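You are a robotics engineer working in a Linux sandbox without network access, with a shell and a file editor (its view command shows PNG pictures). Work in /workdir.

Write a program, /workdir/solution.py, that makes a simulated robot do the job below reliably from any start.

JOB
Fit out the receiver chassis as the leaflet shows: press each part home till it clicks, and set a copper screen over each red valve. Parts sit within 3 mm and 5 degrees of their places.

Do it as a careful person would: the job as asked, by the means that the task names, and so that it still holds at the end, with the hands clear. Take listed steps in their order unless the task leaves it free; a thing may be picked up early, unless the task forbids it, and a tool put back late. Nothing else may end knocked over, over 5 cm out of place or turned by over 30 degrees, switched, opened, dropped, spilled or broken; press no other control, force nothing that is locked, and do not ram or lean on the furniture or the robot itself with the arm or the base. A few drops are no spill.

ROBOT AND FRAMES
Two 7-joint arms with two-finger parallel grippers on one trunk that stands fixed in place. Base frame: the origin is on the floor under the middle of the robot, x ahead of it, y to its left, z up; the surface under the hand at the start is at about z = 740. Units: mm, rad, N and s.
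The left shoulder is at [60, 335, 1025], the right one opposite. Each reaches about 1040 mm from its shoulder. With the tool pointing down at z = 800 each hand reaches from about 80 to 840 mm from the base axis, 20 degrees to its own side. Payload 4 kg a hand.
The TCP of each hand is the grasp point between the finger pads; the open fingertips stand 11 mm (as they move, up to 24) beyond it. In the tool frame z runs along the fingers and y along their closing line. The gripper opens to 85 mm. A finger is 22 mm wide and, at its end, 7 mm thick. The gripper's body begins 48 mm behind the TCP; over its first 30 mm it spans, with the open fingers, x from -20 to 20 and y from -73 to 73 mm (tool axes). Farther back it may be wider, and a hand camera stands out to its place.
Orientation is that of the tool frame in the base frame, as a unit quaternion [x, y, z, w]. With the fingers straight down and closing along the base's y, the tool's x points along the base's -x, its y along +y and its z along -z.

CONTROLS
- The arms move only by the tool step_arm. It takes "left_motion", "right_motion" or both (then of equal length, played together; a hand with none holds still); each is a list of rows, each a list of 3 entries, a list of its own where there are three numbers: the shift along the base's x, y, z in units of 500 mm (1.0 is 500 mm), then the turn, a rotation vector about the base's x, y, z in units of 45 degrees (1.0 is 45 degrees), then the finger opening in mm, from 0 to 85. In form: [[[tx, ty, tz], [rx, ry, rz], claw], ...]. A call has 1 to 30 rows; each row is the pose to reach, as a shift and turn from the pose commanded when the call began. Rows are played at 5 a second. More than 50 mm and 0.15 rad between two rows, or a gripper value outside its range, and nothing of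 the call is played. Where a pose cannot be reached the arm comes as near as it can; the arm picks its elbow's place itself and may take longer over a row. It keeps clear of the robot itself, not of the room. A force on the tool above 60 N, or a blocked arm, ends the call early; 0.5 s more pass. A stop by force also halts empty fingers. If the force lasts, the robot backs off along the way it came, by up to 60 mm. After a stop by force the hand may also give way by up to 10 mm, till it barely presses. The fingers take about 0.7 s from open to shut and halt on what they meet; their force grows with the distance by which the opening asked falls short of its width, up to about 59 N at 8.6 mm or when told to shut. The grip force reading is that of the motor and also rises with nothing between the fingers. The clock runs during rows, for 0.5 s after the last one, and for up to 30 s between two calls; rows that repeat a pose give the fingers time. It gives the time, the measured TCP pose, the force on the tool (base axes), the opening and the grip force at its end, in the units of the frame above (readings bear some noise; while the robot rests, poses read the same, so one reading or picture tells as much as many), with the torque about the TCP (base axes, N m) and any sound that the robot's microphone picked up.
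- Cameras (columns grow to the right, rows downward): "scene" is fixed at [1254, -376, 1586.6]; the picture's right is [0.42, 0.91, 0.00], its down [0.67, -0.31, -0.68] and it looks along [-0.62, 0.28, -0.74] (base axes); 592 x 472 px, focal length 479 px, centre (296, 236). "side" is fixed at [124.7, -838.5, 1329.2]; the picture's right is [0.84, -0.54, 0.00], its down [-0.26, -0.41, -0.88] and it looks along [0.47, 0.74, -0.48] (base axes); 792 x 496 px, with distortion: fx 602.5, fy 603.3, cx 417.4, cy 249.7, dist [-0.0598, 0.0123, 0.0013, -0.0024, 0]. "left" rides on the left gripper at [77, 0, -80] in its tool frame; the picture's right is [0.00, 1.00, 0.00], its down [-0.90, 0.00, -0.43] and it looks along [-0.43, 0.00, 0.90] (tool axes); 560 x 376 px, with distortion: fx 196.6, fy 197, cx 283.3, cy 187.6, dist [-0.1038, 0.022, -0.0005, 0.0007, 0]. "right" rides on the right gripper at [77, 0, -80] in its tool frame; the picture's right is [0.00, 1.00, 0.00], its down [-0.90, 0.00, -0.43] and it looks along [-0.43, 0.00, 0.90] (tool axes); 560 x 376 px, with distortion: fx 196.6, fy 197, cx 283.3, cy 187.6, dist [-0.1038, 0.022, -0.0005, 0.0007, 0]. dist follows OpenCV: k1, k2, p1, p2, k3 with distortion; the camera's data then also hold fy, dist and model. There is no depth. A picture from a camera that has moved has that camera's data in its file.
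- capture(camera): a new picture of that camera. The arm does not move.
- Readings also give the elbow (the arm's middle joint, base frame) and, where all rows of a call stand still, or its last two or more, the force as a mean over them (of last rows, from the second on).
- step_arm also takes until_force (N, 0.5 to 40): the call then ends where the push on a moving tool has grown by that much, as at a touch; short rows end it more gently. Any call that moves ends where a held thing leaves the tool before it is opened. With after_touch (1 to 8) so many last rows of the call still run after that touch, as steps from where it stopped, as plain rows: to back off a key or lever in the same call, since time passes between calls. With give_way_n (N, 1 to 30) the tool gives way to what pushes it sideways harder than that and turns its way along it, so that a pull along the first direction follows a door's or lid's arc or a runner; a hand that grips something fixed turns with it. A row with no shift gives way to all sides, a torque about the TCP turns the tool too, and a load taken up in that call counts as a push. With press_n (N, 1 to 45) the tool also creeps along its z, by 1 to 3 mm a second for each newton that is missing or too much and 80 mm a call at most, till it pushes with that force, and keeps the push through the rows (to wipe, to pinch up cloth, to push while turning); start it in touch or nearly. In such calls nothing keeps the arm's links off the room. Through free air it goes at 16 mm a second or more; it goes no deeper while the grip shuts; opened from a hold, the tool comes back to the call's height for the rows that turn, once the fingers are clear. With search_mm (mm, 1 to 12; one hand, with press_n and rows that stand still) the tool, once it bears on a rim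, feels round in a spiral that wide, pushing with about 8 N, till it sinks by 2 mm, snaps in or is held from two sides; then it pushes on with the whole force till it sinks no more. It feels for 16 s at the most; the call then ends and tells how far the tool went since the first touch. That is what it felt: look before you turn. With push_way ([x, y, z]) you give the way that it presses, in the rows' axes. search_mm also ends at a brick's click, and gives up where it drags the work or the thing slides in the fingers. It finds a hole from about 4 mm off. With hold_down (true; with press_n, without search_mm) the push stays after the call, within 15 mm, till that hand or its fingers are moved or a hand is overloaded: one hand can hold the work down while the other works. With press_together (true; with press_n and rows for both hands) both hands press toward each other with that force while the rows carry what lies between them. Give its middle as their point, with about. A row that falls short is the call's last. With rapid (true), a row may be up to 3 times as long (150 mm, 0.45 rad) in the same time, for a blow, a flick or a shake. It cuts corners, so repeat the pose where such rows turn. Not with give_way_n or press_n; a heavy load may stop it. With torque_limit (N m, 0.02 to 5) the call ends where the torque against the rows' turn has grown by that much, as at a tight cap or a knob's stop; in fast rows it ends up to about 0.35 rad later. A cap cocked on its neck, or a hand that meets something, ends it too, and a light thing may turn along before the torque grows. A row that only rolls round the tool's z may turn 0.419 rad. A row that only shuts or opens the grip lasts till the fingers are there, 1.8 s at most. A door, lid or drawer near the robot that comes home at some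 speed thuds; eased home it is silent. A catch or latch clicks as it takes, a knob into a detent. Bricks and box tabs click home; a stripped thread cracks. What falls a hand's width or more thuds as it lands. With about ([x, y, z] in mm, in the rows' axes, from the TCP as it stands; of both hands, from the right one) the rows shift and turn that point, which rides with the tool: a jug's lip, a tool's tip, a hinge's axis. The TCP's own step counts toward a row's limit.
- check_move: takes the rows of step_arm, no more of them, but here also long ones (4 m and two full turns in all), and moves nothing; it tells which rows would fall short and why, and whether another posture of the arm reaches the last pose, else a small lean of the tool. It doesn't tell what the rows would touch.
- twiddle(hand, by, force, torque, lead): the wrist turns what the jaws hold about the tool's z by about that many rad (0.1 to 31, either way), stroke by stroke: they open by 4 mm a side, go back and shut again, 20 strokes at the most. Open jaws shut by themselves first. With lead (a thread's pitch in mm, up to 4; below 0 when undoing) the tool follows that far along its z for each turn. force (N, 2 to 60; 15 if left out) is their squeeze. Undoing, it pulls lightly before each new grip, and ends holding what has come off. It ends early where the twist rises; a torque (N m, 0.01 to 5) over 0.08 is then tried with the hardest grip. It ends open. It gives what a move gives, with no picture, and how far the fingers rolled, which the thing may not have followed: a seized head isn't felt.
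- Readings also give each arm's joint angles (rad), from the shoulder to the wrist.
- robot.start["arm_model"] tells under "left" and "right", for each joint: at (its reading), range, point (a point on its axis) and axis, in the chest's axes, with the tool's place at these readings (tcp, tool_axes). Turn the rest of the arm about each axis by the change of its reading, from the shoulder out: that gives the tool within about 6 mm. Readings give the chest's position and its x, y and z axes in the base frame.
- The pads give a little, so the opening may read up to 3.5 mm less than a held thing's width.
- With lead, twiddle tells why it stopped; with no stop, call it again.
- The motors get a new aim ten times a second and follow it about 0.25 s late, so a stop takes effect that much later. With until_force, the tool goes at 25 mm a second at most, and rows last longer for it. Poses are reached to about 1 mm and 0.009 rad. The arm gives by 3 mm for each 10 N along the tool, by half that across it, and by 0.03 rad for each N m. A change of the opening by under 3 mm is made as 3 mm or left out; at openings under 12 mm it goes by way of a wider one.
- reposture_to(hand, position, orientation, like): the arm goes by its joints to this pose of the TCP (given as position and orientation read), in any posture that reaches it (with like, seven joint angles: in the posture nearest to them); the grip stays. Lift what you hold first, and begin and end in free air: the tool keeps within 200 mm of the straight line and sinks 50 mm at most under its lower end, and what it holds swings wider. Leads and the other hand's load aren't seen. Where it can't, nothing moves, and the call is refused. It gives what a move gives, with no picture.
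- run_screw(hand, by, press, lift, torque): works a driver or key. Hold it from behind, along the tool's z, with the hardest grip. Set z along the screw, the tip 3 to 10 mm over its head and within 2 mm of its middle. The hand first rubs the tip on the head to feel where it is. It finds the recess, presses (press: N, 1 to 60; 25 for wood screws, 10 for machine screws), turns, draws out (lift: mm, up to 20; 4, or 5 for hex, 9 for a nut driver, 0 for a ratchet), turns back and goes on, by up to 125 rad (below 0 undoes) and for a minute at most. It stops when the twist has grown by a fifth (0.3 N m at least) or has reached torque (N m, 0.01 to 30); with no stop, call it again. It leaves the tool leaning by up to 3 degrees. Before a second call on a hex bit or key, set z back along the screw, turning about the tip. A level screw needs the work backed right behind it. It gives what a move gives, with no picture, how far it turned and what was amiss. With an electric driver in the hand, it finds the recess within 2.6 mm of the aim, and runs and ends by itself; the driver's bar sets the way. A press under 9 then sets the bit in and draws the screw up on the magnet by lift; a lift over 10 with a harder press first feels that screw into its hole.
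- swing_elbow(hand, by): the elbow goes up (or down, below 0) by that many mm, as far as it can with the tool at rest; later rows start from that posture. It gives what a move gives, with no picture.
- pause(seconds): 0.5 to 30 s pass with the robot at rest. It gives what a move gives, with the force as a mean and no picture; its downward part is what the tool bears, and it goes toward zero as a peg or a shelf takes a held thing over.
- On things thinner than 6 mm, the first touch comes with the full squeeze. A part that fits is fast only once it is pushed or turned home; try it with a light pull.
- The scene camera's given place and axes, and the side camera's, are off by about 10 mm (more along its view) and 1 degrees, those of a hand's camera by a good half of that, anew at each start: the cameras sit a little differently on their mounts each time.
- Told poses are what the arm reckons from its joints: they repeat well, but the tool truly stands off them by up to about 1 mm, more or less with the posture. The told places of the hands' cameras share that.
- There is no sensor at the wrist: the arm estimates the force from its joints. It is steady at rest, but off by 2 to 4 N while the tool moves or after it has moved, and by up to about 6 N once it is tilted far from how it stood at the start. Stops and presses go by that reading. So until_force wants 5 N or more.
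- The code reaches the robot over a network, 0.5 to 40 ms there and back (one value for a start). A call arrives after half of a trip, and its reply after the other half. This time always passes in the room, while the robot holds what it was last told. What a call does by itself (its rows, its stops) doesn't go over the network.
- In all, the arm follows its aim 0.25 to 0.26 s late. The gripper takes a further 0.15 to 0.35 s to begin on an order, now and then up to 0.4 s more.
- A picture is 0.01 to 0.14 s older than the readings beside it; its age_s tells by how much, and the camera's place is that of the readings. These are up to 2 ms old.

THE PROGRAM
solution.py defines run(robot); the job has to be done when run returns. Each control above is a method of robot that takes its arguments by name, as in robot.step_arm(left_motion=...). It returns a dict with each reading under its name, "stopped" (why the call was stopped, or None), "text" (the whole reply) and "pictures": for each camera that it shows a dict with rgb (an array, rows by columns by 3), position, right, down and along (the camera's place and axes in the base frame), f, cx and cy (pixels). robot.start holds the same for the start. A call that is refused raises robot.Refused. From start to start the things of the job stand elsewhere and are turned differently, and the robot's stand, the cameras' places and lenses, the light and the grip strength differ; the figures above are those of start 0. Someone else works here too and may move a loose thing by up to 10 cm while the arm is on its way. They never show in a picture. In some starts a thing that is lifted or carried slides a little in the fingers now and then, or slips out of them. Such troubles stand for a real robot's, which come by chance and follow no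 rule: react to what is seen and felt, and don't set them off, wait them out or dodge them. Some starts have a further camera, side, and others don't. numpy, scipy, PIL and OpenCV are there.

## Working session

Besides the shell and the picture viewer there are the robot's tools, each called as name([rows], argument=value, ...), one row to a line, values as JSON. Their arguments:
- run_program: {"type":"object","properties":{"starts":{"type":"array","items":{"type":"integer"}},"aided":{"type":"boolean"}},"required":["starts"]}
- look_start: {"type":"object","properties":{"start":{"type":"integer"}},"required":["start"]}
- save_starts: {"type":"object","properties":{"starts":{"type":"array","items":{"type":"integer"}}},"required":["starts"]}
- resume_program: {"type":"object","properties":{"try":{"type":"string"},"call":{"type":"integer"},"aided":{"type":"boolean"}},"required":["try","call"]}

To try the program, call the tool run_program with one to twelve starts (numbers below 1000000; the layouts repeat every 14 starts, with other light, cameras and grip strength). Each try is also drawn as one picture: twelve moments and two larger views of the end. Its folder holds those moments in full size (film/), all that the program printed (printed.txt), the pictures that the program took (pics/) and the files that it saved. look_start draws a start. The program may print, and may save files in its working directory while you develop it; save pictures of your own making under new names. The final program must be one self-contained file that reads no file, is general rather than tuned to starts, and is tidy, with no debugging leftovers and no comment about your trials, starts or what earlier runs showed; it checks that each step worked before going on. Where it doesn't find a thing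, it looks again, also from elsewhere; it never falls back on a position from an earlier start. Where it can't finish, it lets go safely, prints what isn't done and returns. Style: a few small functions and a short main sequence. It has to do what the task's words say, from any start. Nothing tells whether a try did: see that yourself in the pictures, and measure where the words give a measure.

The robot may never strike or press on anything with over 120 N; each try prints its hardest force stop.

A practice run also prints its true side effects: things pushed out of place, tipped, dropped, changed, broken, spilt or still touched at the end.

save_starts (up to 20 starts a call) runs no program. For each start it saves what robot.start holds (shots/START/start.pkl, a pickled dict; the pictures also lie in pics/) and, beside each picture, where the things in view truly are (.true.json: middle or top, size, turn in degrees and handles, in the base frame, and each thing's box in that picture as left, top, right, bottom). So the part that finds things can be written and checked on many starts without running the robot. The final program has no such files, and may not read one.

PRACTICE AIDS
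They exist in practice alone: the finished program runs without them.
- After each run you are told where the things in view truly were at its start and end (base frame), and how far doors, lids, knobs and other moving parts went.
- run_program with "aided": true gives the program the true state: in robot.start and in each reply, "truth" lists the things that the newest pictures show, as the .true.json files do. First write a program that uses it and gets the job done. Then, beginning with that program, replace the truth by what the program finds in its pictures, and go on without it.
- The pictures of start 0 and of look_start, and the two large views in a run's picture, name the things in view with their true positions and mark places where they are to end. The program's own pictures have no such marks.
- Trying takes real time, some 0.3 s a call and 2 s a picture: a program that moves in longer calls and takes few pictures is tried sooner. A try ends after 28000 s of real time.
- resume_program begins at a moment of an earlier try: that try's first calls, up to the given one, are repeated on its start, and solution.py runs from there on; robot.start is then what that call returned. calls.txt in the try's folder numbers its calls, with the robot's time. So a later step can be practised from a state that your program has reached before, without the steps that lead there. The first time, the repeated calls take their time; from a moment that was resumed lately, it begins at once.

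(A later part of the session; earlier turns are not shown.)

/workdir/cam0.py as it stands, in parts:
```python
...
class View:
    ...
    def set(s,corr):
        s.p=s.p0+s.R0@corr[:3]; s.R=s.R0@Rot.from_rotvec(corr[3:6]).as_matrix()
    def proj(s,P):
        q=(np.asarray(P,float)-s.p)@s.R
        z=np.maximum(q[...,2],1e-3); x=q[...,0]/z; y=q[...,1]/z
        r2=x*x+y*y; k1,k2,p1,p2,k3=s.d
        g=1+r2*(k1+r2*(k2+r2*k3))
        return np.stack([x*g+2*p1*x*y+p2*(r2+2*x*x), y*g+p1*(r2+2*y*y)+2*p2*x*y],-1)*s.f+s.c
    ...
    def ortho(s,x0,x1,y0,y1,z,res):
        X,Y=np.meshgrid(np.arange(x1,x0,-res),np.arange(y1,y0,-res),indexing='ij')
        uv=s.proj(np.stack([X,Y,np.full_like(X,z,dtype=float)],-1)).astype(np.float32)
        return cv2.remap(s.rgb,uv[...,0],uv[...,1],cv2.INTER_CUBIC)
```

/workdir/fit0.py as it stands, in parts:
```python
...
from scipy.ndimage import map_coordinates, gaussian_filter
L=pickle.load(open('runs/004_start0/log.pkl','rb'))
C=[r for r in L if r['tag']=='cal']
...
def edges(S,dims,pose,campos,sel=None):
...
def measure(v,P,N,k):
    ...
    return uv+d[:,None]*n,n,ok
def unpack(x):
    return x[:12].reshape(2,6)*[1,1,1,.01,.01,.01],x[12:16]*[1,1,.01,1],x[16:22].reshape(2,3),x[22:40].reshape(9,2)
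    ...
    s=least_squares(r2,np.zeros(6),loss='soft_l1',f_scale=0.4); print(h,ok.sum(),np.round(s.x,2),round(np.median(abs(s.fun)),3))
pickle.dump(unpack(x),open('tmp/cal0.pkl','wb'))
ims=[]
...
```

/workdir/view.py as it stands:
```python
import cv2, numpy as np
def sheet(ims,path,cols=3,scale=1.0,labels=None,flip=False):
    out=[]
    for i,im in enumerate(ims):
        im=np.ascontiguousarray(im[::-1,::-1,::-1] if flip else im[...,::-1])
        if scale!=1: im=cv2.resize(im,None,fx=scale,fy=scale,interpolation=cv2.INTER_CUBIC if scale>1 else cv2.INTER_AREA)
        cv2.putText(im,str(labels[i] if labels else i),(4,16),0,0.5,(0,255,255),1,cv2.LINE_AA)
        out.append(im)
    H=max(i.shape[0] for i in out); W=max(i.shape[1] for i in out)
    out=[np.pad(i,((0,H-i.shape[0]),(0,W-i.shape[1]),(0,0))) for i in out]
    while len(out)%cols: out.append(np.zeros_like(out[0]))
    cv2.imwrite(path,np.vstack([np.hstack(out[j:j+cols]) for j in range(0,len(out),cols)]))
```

View /workdir/tmp/a.png

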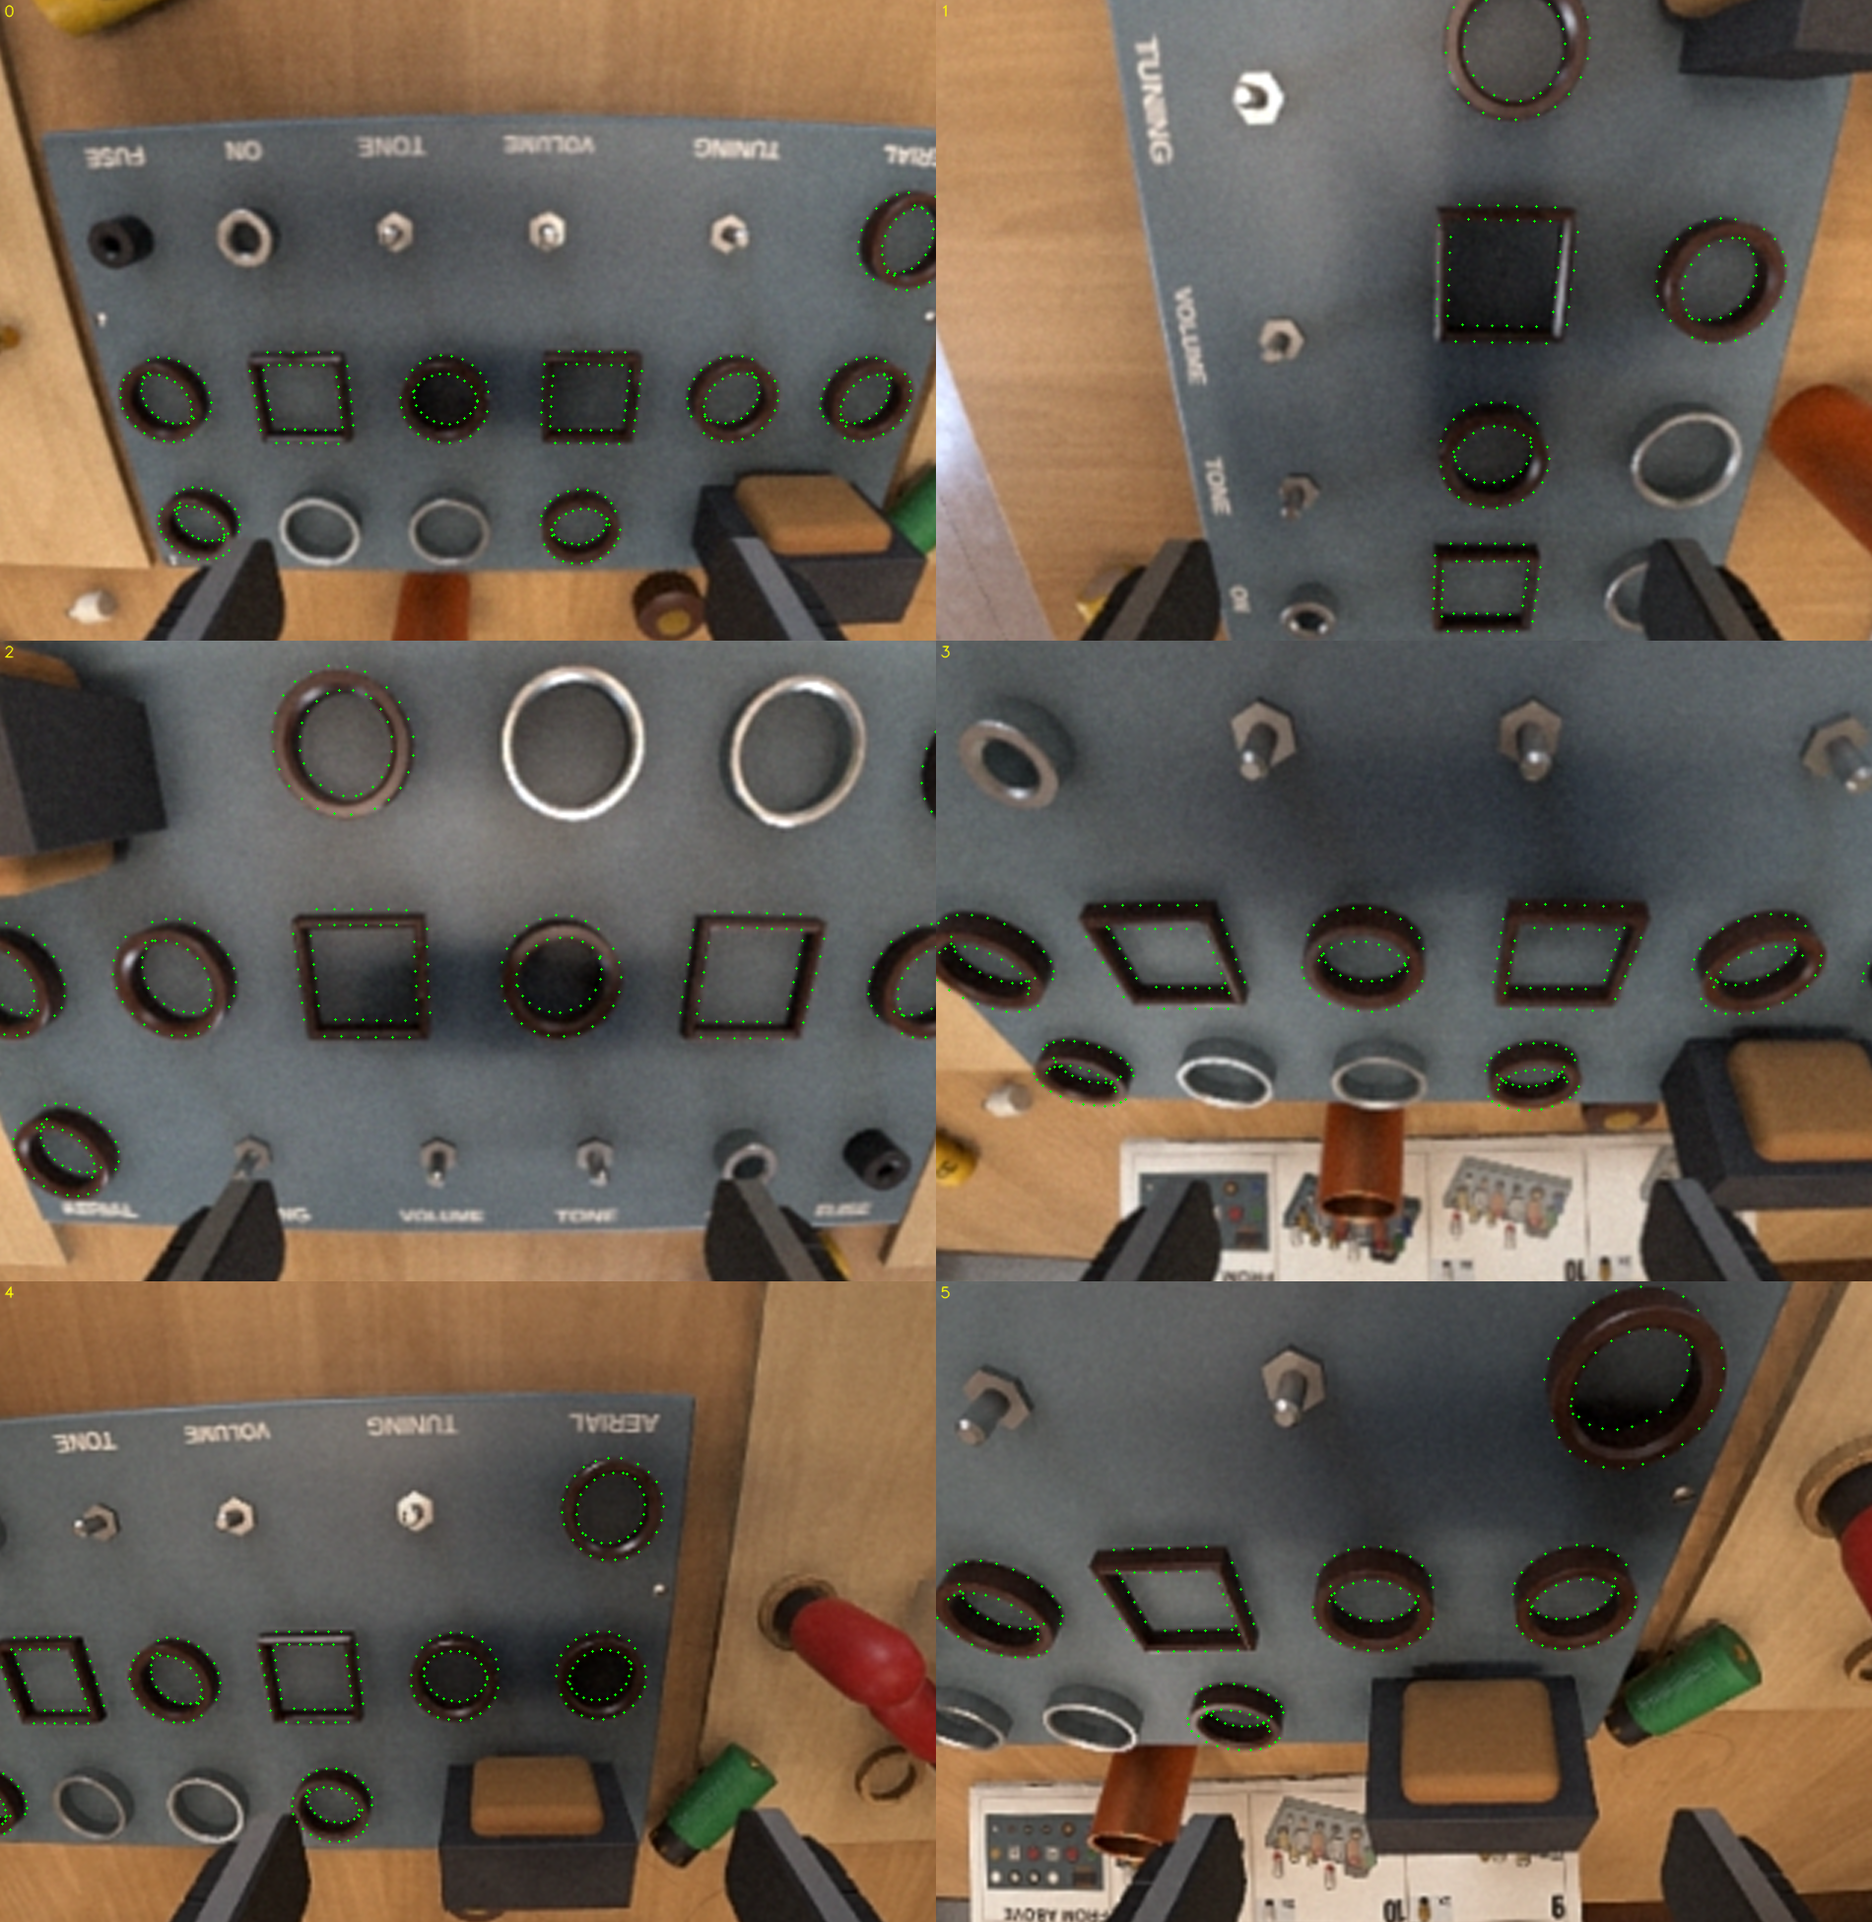

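```bash
cd /workdir; cat > fit1.py <<'E'
import pickle, cv2, numpy as np
np.set_printoptions(suppress=True,linewidth=200)
src=open('fit0.py').read().split('def unpack')[0]
exec(src)
corr,pose,dims,dS=pickle.load(open('tmp/cal0.pkl','rb'))
S=np.array([[0,150],[0,90],[0,-30],[0,-150],[66,30],[66,-150],[-66,150],[0,30],[0,-90],[66,-30],[66,-90]],float)
# params: corr 12, pose 4, dims 6, rows 2, intr 3, per-arm offset 6, pitch
x=np.r_[(corr/[1,1,1,.01,.01,.01]).ravel(),641,-49.6,-0.4,785.5,dims.ravel(),66,66,0,0,0,np.zeros(6),60]
def model(x,v,h):
    v.set(x[:12].reshape(2,6)[h]*[1,1,1,.01,.01,.01]); S2=S.copy(); S2[:,0]=np.where(S[:,0]>0,x[22],np.where(S[:,0]<0,-x[23],0)); S2[:,1]*=x[33]/60
    v.c=np.array([v.pic['cx'],v.pic['cy']])+x[24:26]; v.f=np.array([v.pic['f'],v.pic['fy']])+x[26]
    P,N=edges(S2,list(x[16:22].reshape(2,3))+[[0,0,0]],x[12:16]*[1,1,.01,1],v.p0)
    sg=1 if h else -1
    return P+sg*(x[27:30]+np.cross(x[30:33]*.01,P-[640,-50,785])),N
for it,k in enumerate([2,1.5,1.5]):
    M=[measure(v,*model(x,v,h),k) for v,h in zip(V,H)]
    def res(x):
        r=[]
        for v,h,(q,n,ok) in zip(V,H,M):
            P,N=model(x,v,h); r.append(((v.proj(P)-q)*n).sum(1)[ok])
        return np.r_[np.concatenate(r),x[27:33]*.3,(x[33]-60)*(1000 if it==2 else 0)]
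    x=least_squares(res,x,loss='soft_l1',f_scale=0.4,max_nfev=8).x
    r=res(x); print(it,len(r),np.median(abs(r)),np.round(x[:12],2),np.round(x[12:24],2),np.round(x[24:],2))
pickle.dump(x,open('tmp/cal1.pkl','wb'))
E
time python3 fit1.py
```

```text
0 6680 0.23806894653994395 [-0.45 -3.35  3.35  0.35 -0.17  0.03 -4.27 -1.83  2.43  0.06 -0.64  1.17] [641.48 -50.12  -0.1  783.96  17.87  13.49   8.88  19.52  16.4    6.34  65.22  67.15] [-0.73 -1.21 -0.67  0.64 -0.69  0.41 -0.15 -0.05 -0.05 60.22]
1 6722 0.23258516892738307 [-0.47 -3.46  3.45  0.34 -0.18  0.04 -4.3  -1.86  2.43  0.05 -0.63  1.14] [641.5  -50.13  -0.09 783.9   17.92  13.49   8.81  19.55  16.37   6.28  65.17  67.25] [-0.76 -1.18 -0.69  0.67 -0.72  0.47 -0.15 -0.05 -0.04 60.22]
2 6721 0.2387537240094524 [-0.46 -3.45  3.53  0.31 -0.18  0.04 -4.33 -1.87  2.5   0.02 -0.62  1.14] [641.46 -50.    -0.12 784.09  17.88  13.47   8.86  19.51  16.35   6.3   65.1   67.22] [-0.75 -1.16 -0.55  0.67 -0.63  0.45 -0.15 -0.05 -0.05 60.01]
real	0m18.735s
user	0m19.359s
sys	0m0.841s
```

```bash
cd /workdir; cat > meas0.py <<'E'
import pickle, cv2, numpy as np
from view import sheet
from cam0 import *
L=pickle.load(open('runs/004_start0/log.pkl','rb'))
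x=pickle.load(open('tmp/cal1.pkl','rb'))
def mk(r):
    h=0 if r['hand']=='right' else 1
    v=View(r['pic'],x[:12].reshape(2,6)[h]*[1,1,1,.01,.01,.01]); v.c=v.c+x[24:26]; v.f=v.f+x[26]
    v.p=v.p-(1 if h else -1)*x[27:30]
    return v
V=[mk(r) for r in L if r['tag']=='cal']
PV=[mk(r) for r in L if r['tag']=='part']
def grid(v,x0,x1,y0,y1,z,res,step=10,o=(0,0)):
    im=v.ortho(x0+o[0],x1+o[0],y0+o[1],y1+o[1],z,res)
    g=im.copy()
    for a in range(int(np.ceil(x0/step))*step,x1,step):
        cv2.line(g,(0,round((x1-a)/res)),(im.shape[1],round((x1-a)/res)),(255,255,0)); cv2.putText(im,str(a),(0,round((x1-a)/res)),0,0.35,(255,255,0))
    for a in range(int(np.ceil(y0/step))*step,y1,step):
        cv2.line(g,(round((y1-a)/res),0),(round((y1-a)/res),im.shape[0]),(255,255,0)); cv2.putText(im,str(a),(round((y1-a)/res),im.shape[0]-3),0,0.35,(255,255,0))
    return cv2.addWeighted(im,.75,g,.25,0)
if __name__=='__main__':
    o=(641.4,-50)
    sheet([grid(V[i],-110,-45,-190,190,z,0.2,o=o) for i,z in((0,787),(9,787),(11,787),(2,787),(10,784.5))],'tmp/a.png',1)
E
python3 meas0.py
```

```text
(no output)
```

View /workdir/tmp/a.png

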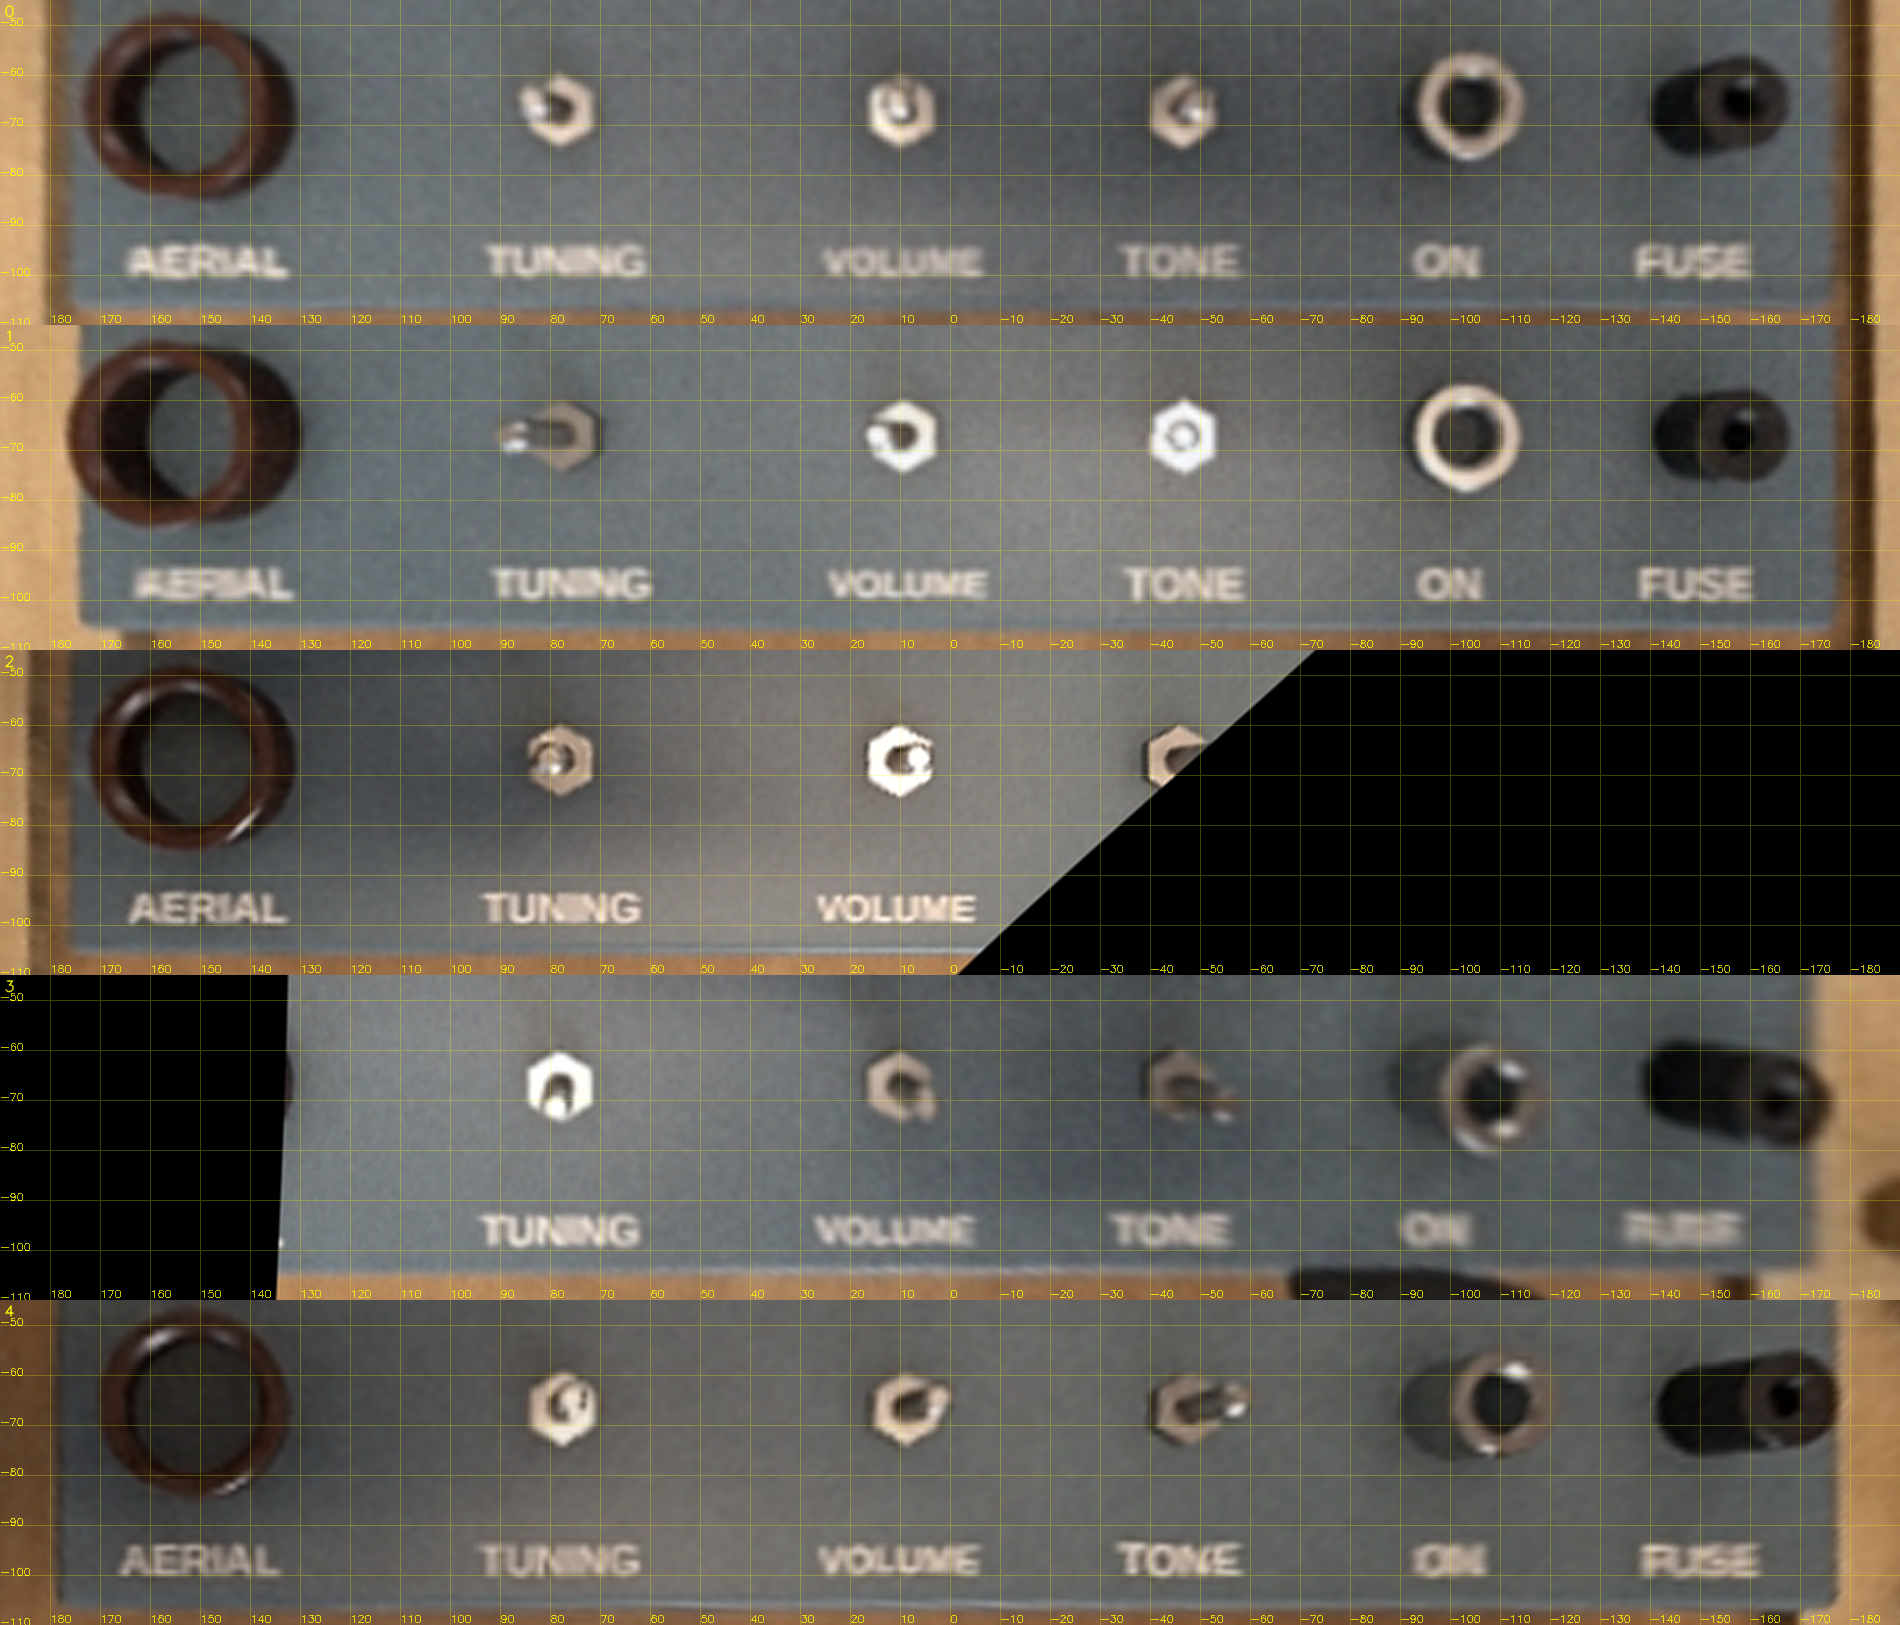

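```bash
cd /workdir; cat > m1.py <<'E'
from meas0 import *
np.set_printoptions(suppress=True,precision=1)
o=np.array([641.4,-50,0])
def tri(obs):
    A=np.zeros((3,3));b=np.zeros(3)
    for v,q in obs:
        d=np.array(q)+o-v.p; d/=np.linalg.norm(d); M=np.eye(3)-np.outer(d,d); A+=M;b+=M@v.p
    return np.linalg.solve(A,b)-o
print('lamp',tri([(V[0],(-66.2,-104.2,787)),(V[9],(-67.6,-103.5,787)),(V[2],(-69.5,-108.5,787)),(V[10],(-65.8,-110,784.5))]))
print('fuse',tri([(V[0],(-65.2,-158.3,787)),(V[9],(-67.2,-158.3,787)),(V[2],(-70.5,-165.5,787)),(V[10],(-64.5,-167,784.5))]))
print('tone',tri([(V[9],(-67.3,-46.5,787)),(V[2],(-71.5,-54.5,787)),(V[10],(-65.5,-56.5,784.5))]))
sheet([grid(V[i],20,130,-190,190,z,0.25,o=o) for i,z in((4,794),(14,794),(14,840),(4,840))],'tmp/a.png',1)
E
python3 m1.py
```

```text
lamp [ -67.4 -101.3  793.8]
fuse [ -67.1 -151.2  797.5]
tone [-67.7 -46.6 798.1]
```

View /workdir/tmp/a.png

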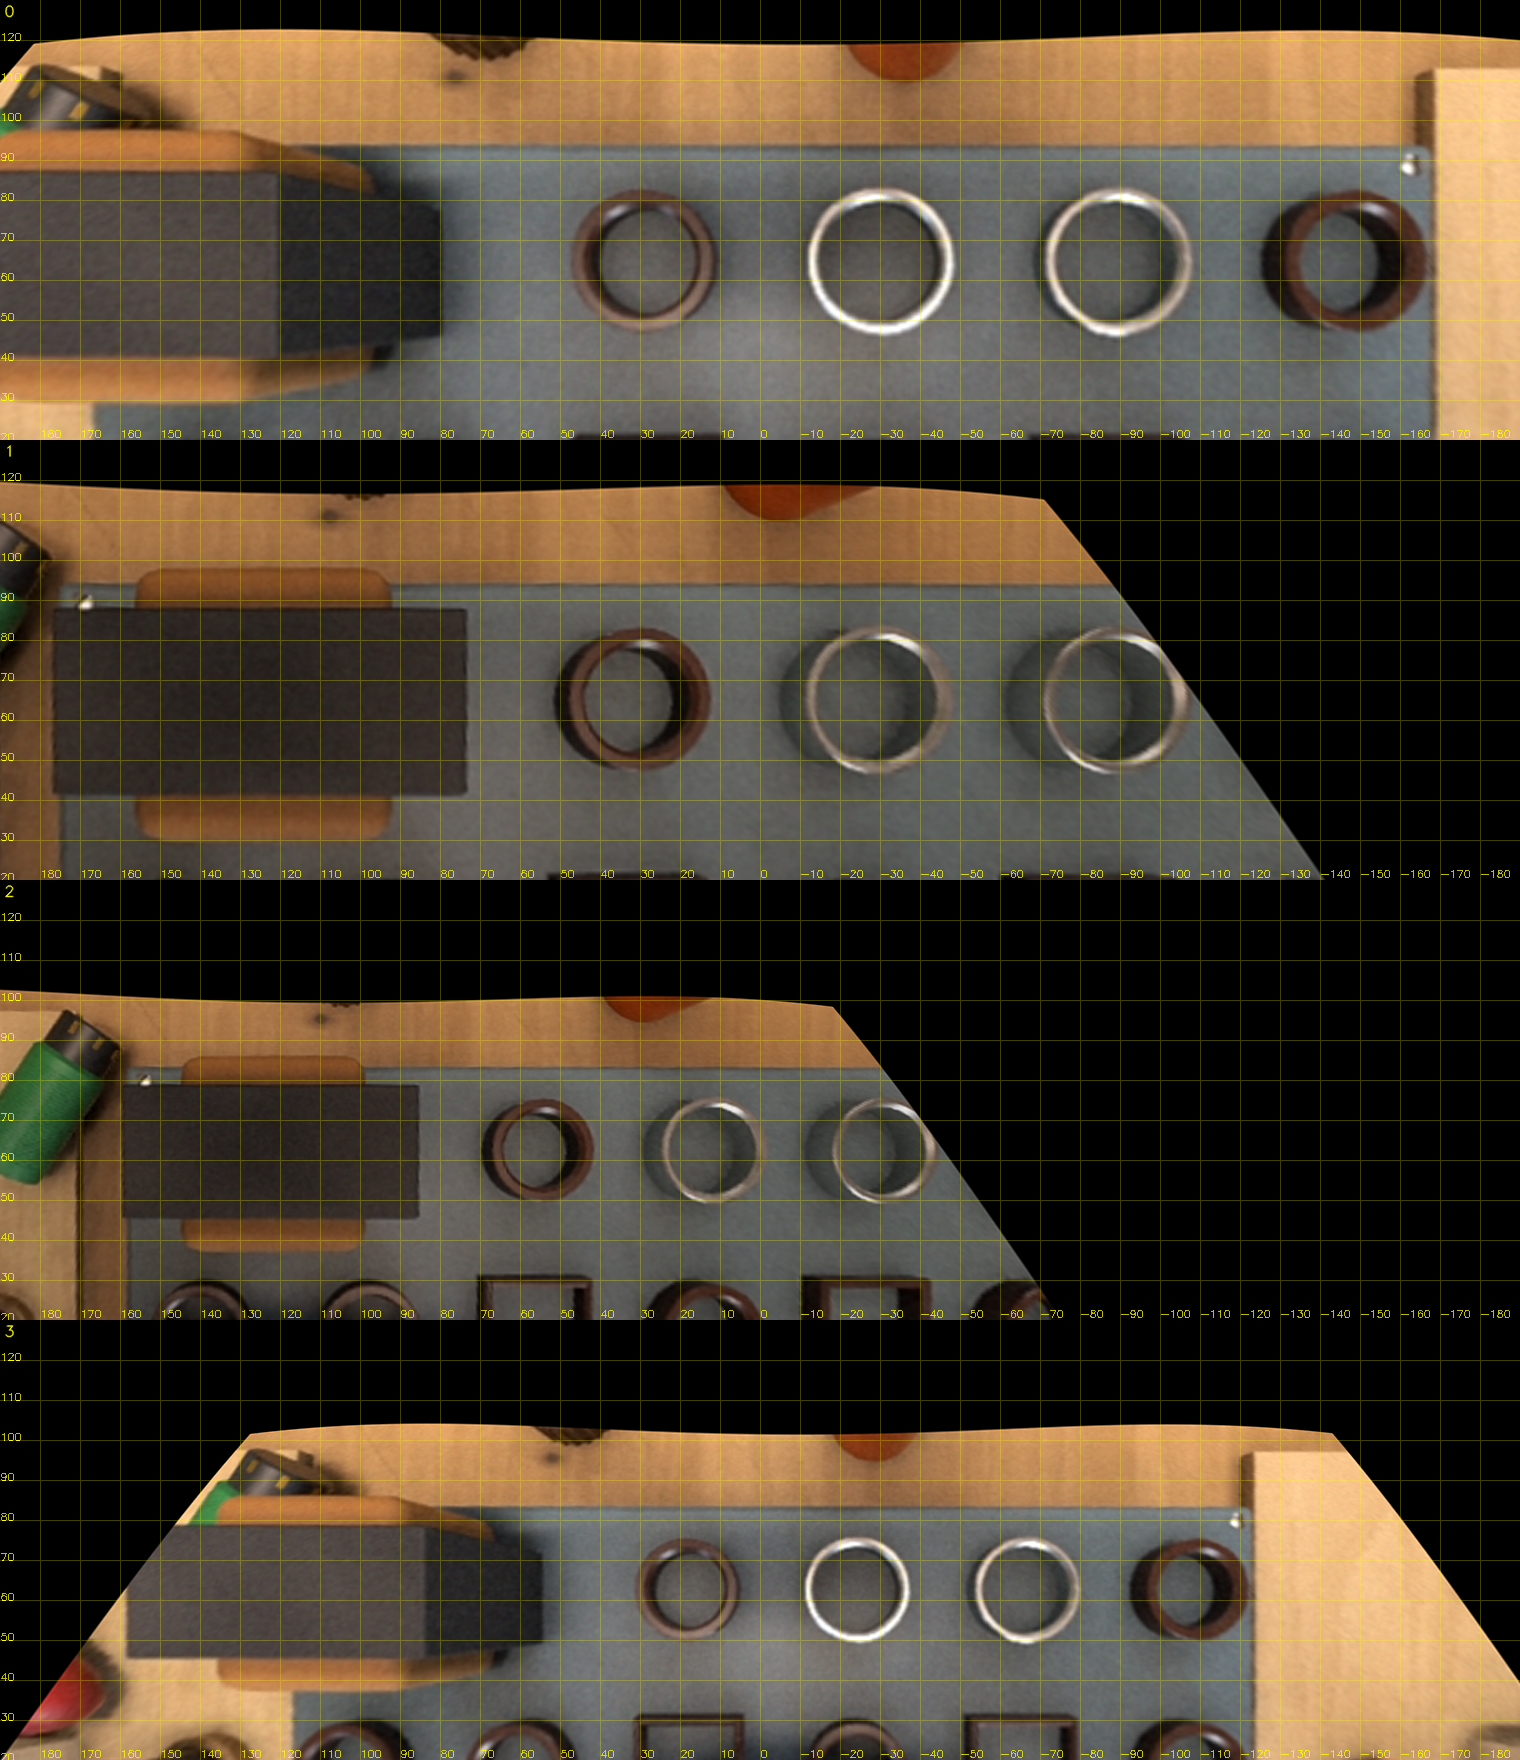

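```bash
cd /workdir; cat > exp.py <<'E'
import numpy as np, pickle, time, os, sys
from scipy.spatial.transform import Rotation as Rot
np.set_printoptions(suppress=True,precision=2,linewidth=200)
DOWN = Rot.from_quat([0,1,0,0])
def ori(yaw=0,tilt=0,az=0):
    a=np.radians(az)
    return Rot.from_rotvec(np.radians(tilt)*np.array([np.sin(a),-np.cos(a),0]))*Rot.from_euler('z',yaw,degrees=True)*DOWN
class X:
    def __init__(s,robot):
        s.robot=robot; s.st=dict(robot.start); s.log=[]
        s.cmd={h:s.meas(h) for h in('left','right')}; s.claw={'left':85,'right':85}
    def meas(s,h): return np.array(s.st[h+'_position']),Rot.from_quat(s.st[h+'_orientation'])
    def go(s,hand,p=None,R=None,claw=None,d=None,step=45,hold=0,tag='',**kw):
        p0,R0=s.cmd[hand]
        if p is None: p=p0+(np.array(d) if d is not None else 0)
        if R is None: R=R0
        if claw is None: claw=s.claw[hand]
        s.claw[hand]=claw
        d=np.array(p)-p0; w=(R*R0.inv()).as_rotvec()
        n=int(max(np.linalg.norm(d)/step,np.linalg.norm(w)/0.14)-1e-6)+1
        rows=[[list(d*(i+1)/n/500),list(w*(i+1)/n/(np.pi/4)),claw] for i in range(n)]
        rows+=[rows[-1]]*hold
        r=s.robot.step_arm(**{hand+'_motion':rows},**kw)
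        s.st=r
        s.cmd[hand]=(np.array(p,float),R)
        if r['stopped'] or 'press_n' in kw: s.cmd[hand]=s.meas(hand)
        extra={k:v for k,v in r.items() if not k.startswith(('left_','right_','chest','time_s','text','truth','pictures','left joints','right joints','stopped'))}
        print(tag,hand,np.round(p,1),'->',r[hand+'_position'],'dR',np.round((s.meas(hand)[1]*R.inv()).as_rotvec()*1000),'F',r[hand+'_wrist_force'],'T',r[hand+'_wrist_torque'],'w',r[hand+'_grip_width'],r[hand+'_finger_force'],r['stopped'],r['time_s'],extra)
        return r
    def snap(s,cam,tag='',near=None):
        r=s.robot.capture(camera=cam)
        s.log.append(dict(tag=tag,hand=cam,pic=r['pictures'][cam],truth=r.get('truth'),st={k:v for k,v in s.st.items() if k not in('truth','pictures')}))
        if near and r.get('truth'): print('   truth',[(t['centre'],t['yaw'],t['tilt']) for t in r['truth'] if near in t['name']])
    def save(s): pickle.dump(s.log,open('log.pkl','wb'))
E
cat > solution.py <<'E'
import sys; sys.path.insert(0,'/workdir')
from exp import *
def run(robot):
    x=X(robot); go=x.go
    O=np.array([642,-50.3,0])
    go('right',[420,-330,1050])
    go('left',[480,60,800],claw=0,hold=3)
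    go('left',[480,60,770]); go('left',[480,60,750],step=2,until_force=5,tag='table')
    go('left',[480,60,850]); go('left',[608,60,850]); go('left',[608,60,815]); go('left',[608,60,795],step=2,until_force=5,tag='chassis')
    go('left',[608,60,900],claw=50)
    # red valve, top grasp
    go('left',[627,200,900],ori(90)); go('left',[627,200,828],hold=1); go('left',claw=0); x.snap('left','held','red')
    go('left',[627,200,900],hold=1); x.snap('left','held','red'); x.snap('side','held','red')
    t=O+[0,90,0]
    go('left',t+[0,0,900]); go('left',t+[0,0,878],hold=2); x.snap('left','held','red')
    for i in range(17):
        r=go('left',d=[0,0,-1.5],tag='in')
        if r['left_wrist_force'][2]>45 : break
    x.snap('side','held','red')
    go('left',d=[0,0,5]); go('left',claw=45); go('left',d=[0,0,60],claw=60); x.snap('side','held','red')
    # large knob with offset
    go('left',[797,44,900],ori(0,25,-20),claw=60); go('left',[797,44,790]); go('left',[797-9,44+3,767.5],hold=1); go('left',claw=0); x.snap('left','held','large')
    go('left',d=[0,0,150],hold=1); x.snap('left','held','large'); x.snap('side','held','large')
    t=O+[-67,78,0]+[-9,3,0]
    go('left',t+[0,0,917]); 
    for off in (6,4,3,2,1):
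        go('left',t+[0,off,832],hold=1); x.snap('left','held','large')
        r=go('left',t+[0,off,805],step=2,until_force=8,tag=f'off{off}')
        x.snap('side','held','large')
        if r['left_position'][2]<820: break
    for i in range(17):
        r=go('left',d=[0,0,-1.5],tag='in')
        if r['left_wrist_force'][2]>45 : break
    x.snap('side','held','large')
    go('left',d=[0,0,5]); go('left',claw=55); go('left',d=[0,0,60],claw=60); x.snap('side','held','large')
    x.save()
E
```

```text
(no output)
```

run_program(starts=[0], aided=true)

```text
start 0: the program ran to its end; ended at 79 s after 92 calls; force stops 0; side effects: none; picture: runs/005_start0/film.png
truly, at the start (base frame, mm): copper screen middle [576.0, 466.0, 777.0], turned 17.0 degrees; copper screen middle [790.0, -95.0, 777.0], turned -154.0 degrees; green coil middle [731.0, 169.0, 763.0], turned -134.0 degrees; blue coil middle [570.0, 367.0, 763.0], turned 173.0 degrees; red valve middle [682.0, 275.0, 763.0], turned -1.0 degrees; red valve middle [627.0, 200.0, 790.0], turned -90.0 degrees; gold valve middle [534.0, -353.0, 763.0], turned -11.0 degrees; clear valve middle [661.0, 476.0, 755.0], turned 126.0 degrees; clear valve middle [585.0, -462.0, 763.0], turned 108.0 degrees; square filter can middle [627.0, 275.0, 782.0], turned -90.0 degrees; square filter can middle [627.0, -375.0, 782.0], turned -90.0 degrees; smoothing capacitor middle [869.0, -417.0, 755.0], turned 11.0 degrees; smoothing capacitor middle [477.0, -201.0, 755.0], turned 108.0 degrees; large knob middle [797.0, 44.0, 751.0], turned 148.0 degrees; small knob middle [766.0, 373.0, 759.0], turned -175.0 degrees; small knob middle [735.0, -527.0, 751.0], turned -36.0 degrees
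truly, at the end (base frame, mm): copper screen middle [576.0, 466.0, 777.0], turned 17.0 degrees; copper screen middle [790.0, -95.0, 777.0], turned -154.0 degrees; green coil middle [729.0, 166.0, 763.0], turned -121.0 degrees; blue coil middle [567.0, 367.0, 763.0], turned 175.0 degrees; red valve middle [684.0, 273.0, 763.0], turned -38.0 degrees; red valve middle [642.0, 40.0, 826.0], turned -90.0 degrees; gold valve middle [534.0, -353.0, 763.0], turned -11.0 degrees; clear valve middle [661.0, 476.0, 755.0], turned 126.0 degrees; clear valve middle [585.0, -462.0, 763.0], turned 108.0 degrees; square filter can middle [627.0, 275.0, 782.0], turned -90.0 degrees; square filter can middle [627.0, -375.0, 782.0], turned -90.0 degrees; smoothing capacitor middle [869.0, -417.0, 755.0], turned 11.0 degrees; smoothing capacitor middle [477.0, -201.0, 755.0], turned 108.0 degrees; large knob middle [794.0, 41.0, 751.0], turned 152.0 degrees; small knob middle [766.0, 373.0, 759.0], turned -175.0 degrees; small knob middle [735.0, -527.0, 751.0], turned -36.0 degrees
[-2.8, 3.0, 6.1] T [-0.05, -0.13, 0.15] w 0.0 41.4 None 65.2 {}
in left [566.1  32.2 818. ] -> [566.2, 32.3, 823.9] dR [-1. -6.  2.] F [-4.0, 3.8, 9.2] T [-0.06, -0.11, 0.13] w 0.0 41.3 None 65.9 {}
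in left [566.1  32.2 816.5] -> [566.2, 32.3, 823.9] dR [-3. -8.  2.] F [-4.7, 4.1, 10.8] T [-0.05, -0.13, 0.13] w 0.0 41.3 None 66.6 {}
in left [566.1  32.2 815. ] -> [566.2, 32.3, 823.8] dR [-3. -8.  2.] F [-5.7, 5.0, 13.9] T [-0.04, -0.1, 0.14] w 0.0 40.6 None 67.3 {}
in left [566.1  32.2 813.5] -> [566.2, 32.3, 823.8] dR [-4. -8.  2.] F [-6.2, 5.5, 15.5] T [-0.03, -0.1, 0.13] w 0.0 41.5 None 68.0 {}
in left [566.1  32.2 812. ] -> [566.1, 32.4, 823.8] dR [ -5. -12.   4.] F [-7.4, 6.4, 18.3] T [-0.03, -0.14, 0.15] w 0.0 40.8 None 68.7 {}
in left [566.1  32.2 810.5] -> [566.1, 32.4, 823.8] dR [ -5. -12.   4.] F [-8.1, 7.0, 20.1] T [-0.01, -0.14, 0.14] w 0.0 40.9 None 69.4 {}
in left [566.1  32.2 809. ] -> [566.1, 32.4, 823.7] dR [ -5. -14.   4.] F [-9.1, 7.8, 23.1] T [-0.04, -0.16, 0.15] w 0.0 40.8 None 70.2 {}
in left [566.1  32.2 807.5] -> [566.1, 32.4, 823.7] dR [ -5. -14.   4.] F [-9.4, 8.2, 24.8] T [-0.05, -0.11, 0.14] w 0.0 40.7 None 70.9 {}
in left [566.1  32.2 806. ] -> [566.1, 32.4, 823.6] dR [ -7. -16.   2.] F [-10.4, 8.4, 27.5] T [-0.03, -0.12, 0.15] w 0.0 41.0 None 71.6 {}
in left [566.1  32.2 804.5] -> [566.0, 32.4, 823.6] dR [ -7. -18.   4.] F [-11.4, 8.7, 29.5] T [-0.03, -0.13, 0.16] w 0.0 40.7 None 72.3 {}
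in left [566.1  32.2 803. ] -> [566.0, 32.4, 823.6] dR [ -9. -18.   4.] F [-12.2, 9.2, 32.3] T [-0.05, -0.12, 0.14] w 0.0 40.9 None 73.0 {}
in left [566.1  32.2 801.5] -> [566.0, 32.4, 823.6] dR [ -9. -18.   4.] F [-13.2, 9.5, 34.3] T [-0.02, -0.14, 0.15] w 0.0 48.5 None 73.7 {}
in left [566.1  32.2 800. ] -> [566.0, 32.4, 823.5] dR [-11. -21.   1.] F [-14.2, 10.5, 37.1] T [-0.05, -0.1, 0.14] w 0.0 48.8 None 74.4 {}
in left [566.1  32.2 798.5] -> [565.9, 32.4, 823.5] dR [ -9. -24.   2.] F [-15.0, 10.9, 38.8] T [-0.01, -0.12, 0.16] w 0.0 48.6 None 75.2 {}
   truth [([794.0, 41.0, 751.0], 152.0, 0)]
 left [566.1  32.2 803.5] -> [566.0, 32.4, 823.6] dR [ -7. -18.   2.] F [-11.8, 9.1, 31.3] T [-0.05, -0.12, 0.14] w 0.0 40.8 None 75.9 {}
 left [566.1  32.2 803.5] -> [566.2, 32.7, 824.0] dR [ -7. -18.   2.] F [-1.1, 2.2, -0.9] T [-0.16, -0.18, -0.01] w 55.0 0.0 None 78.2 {}
 left [566.1  32.2 863.5] -> [566.2, 32.3, 863.6] dR [ 1. -2.  4.] F [0.2, 1.5, -1.1] T [-0.03, -0.12, -0.36] w 60.1 0.0 None 79.1 {}
   truth [([794.0, 41.0, 751.0], 152.0, 0)]
```

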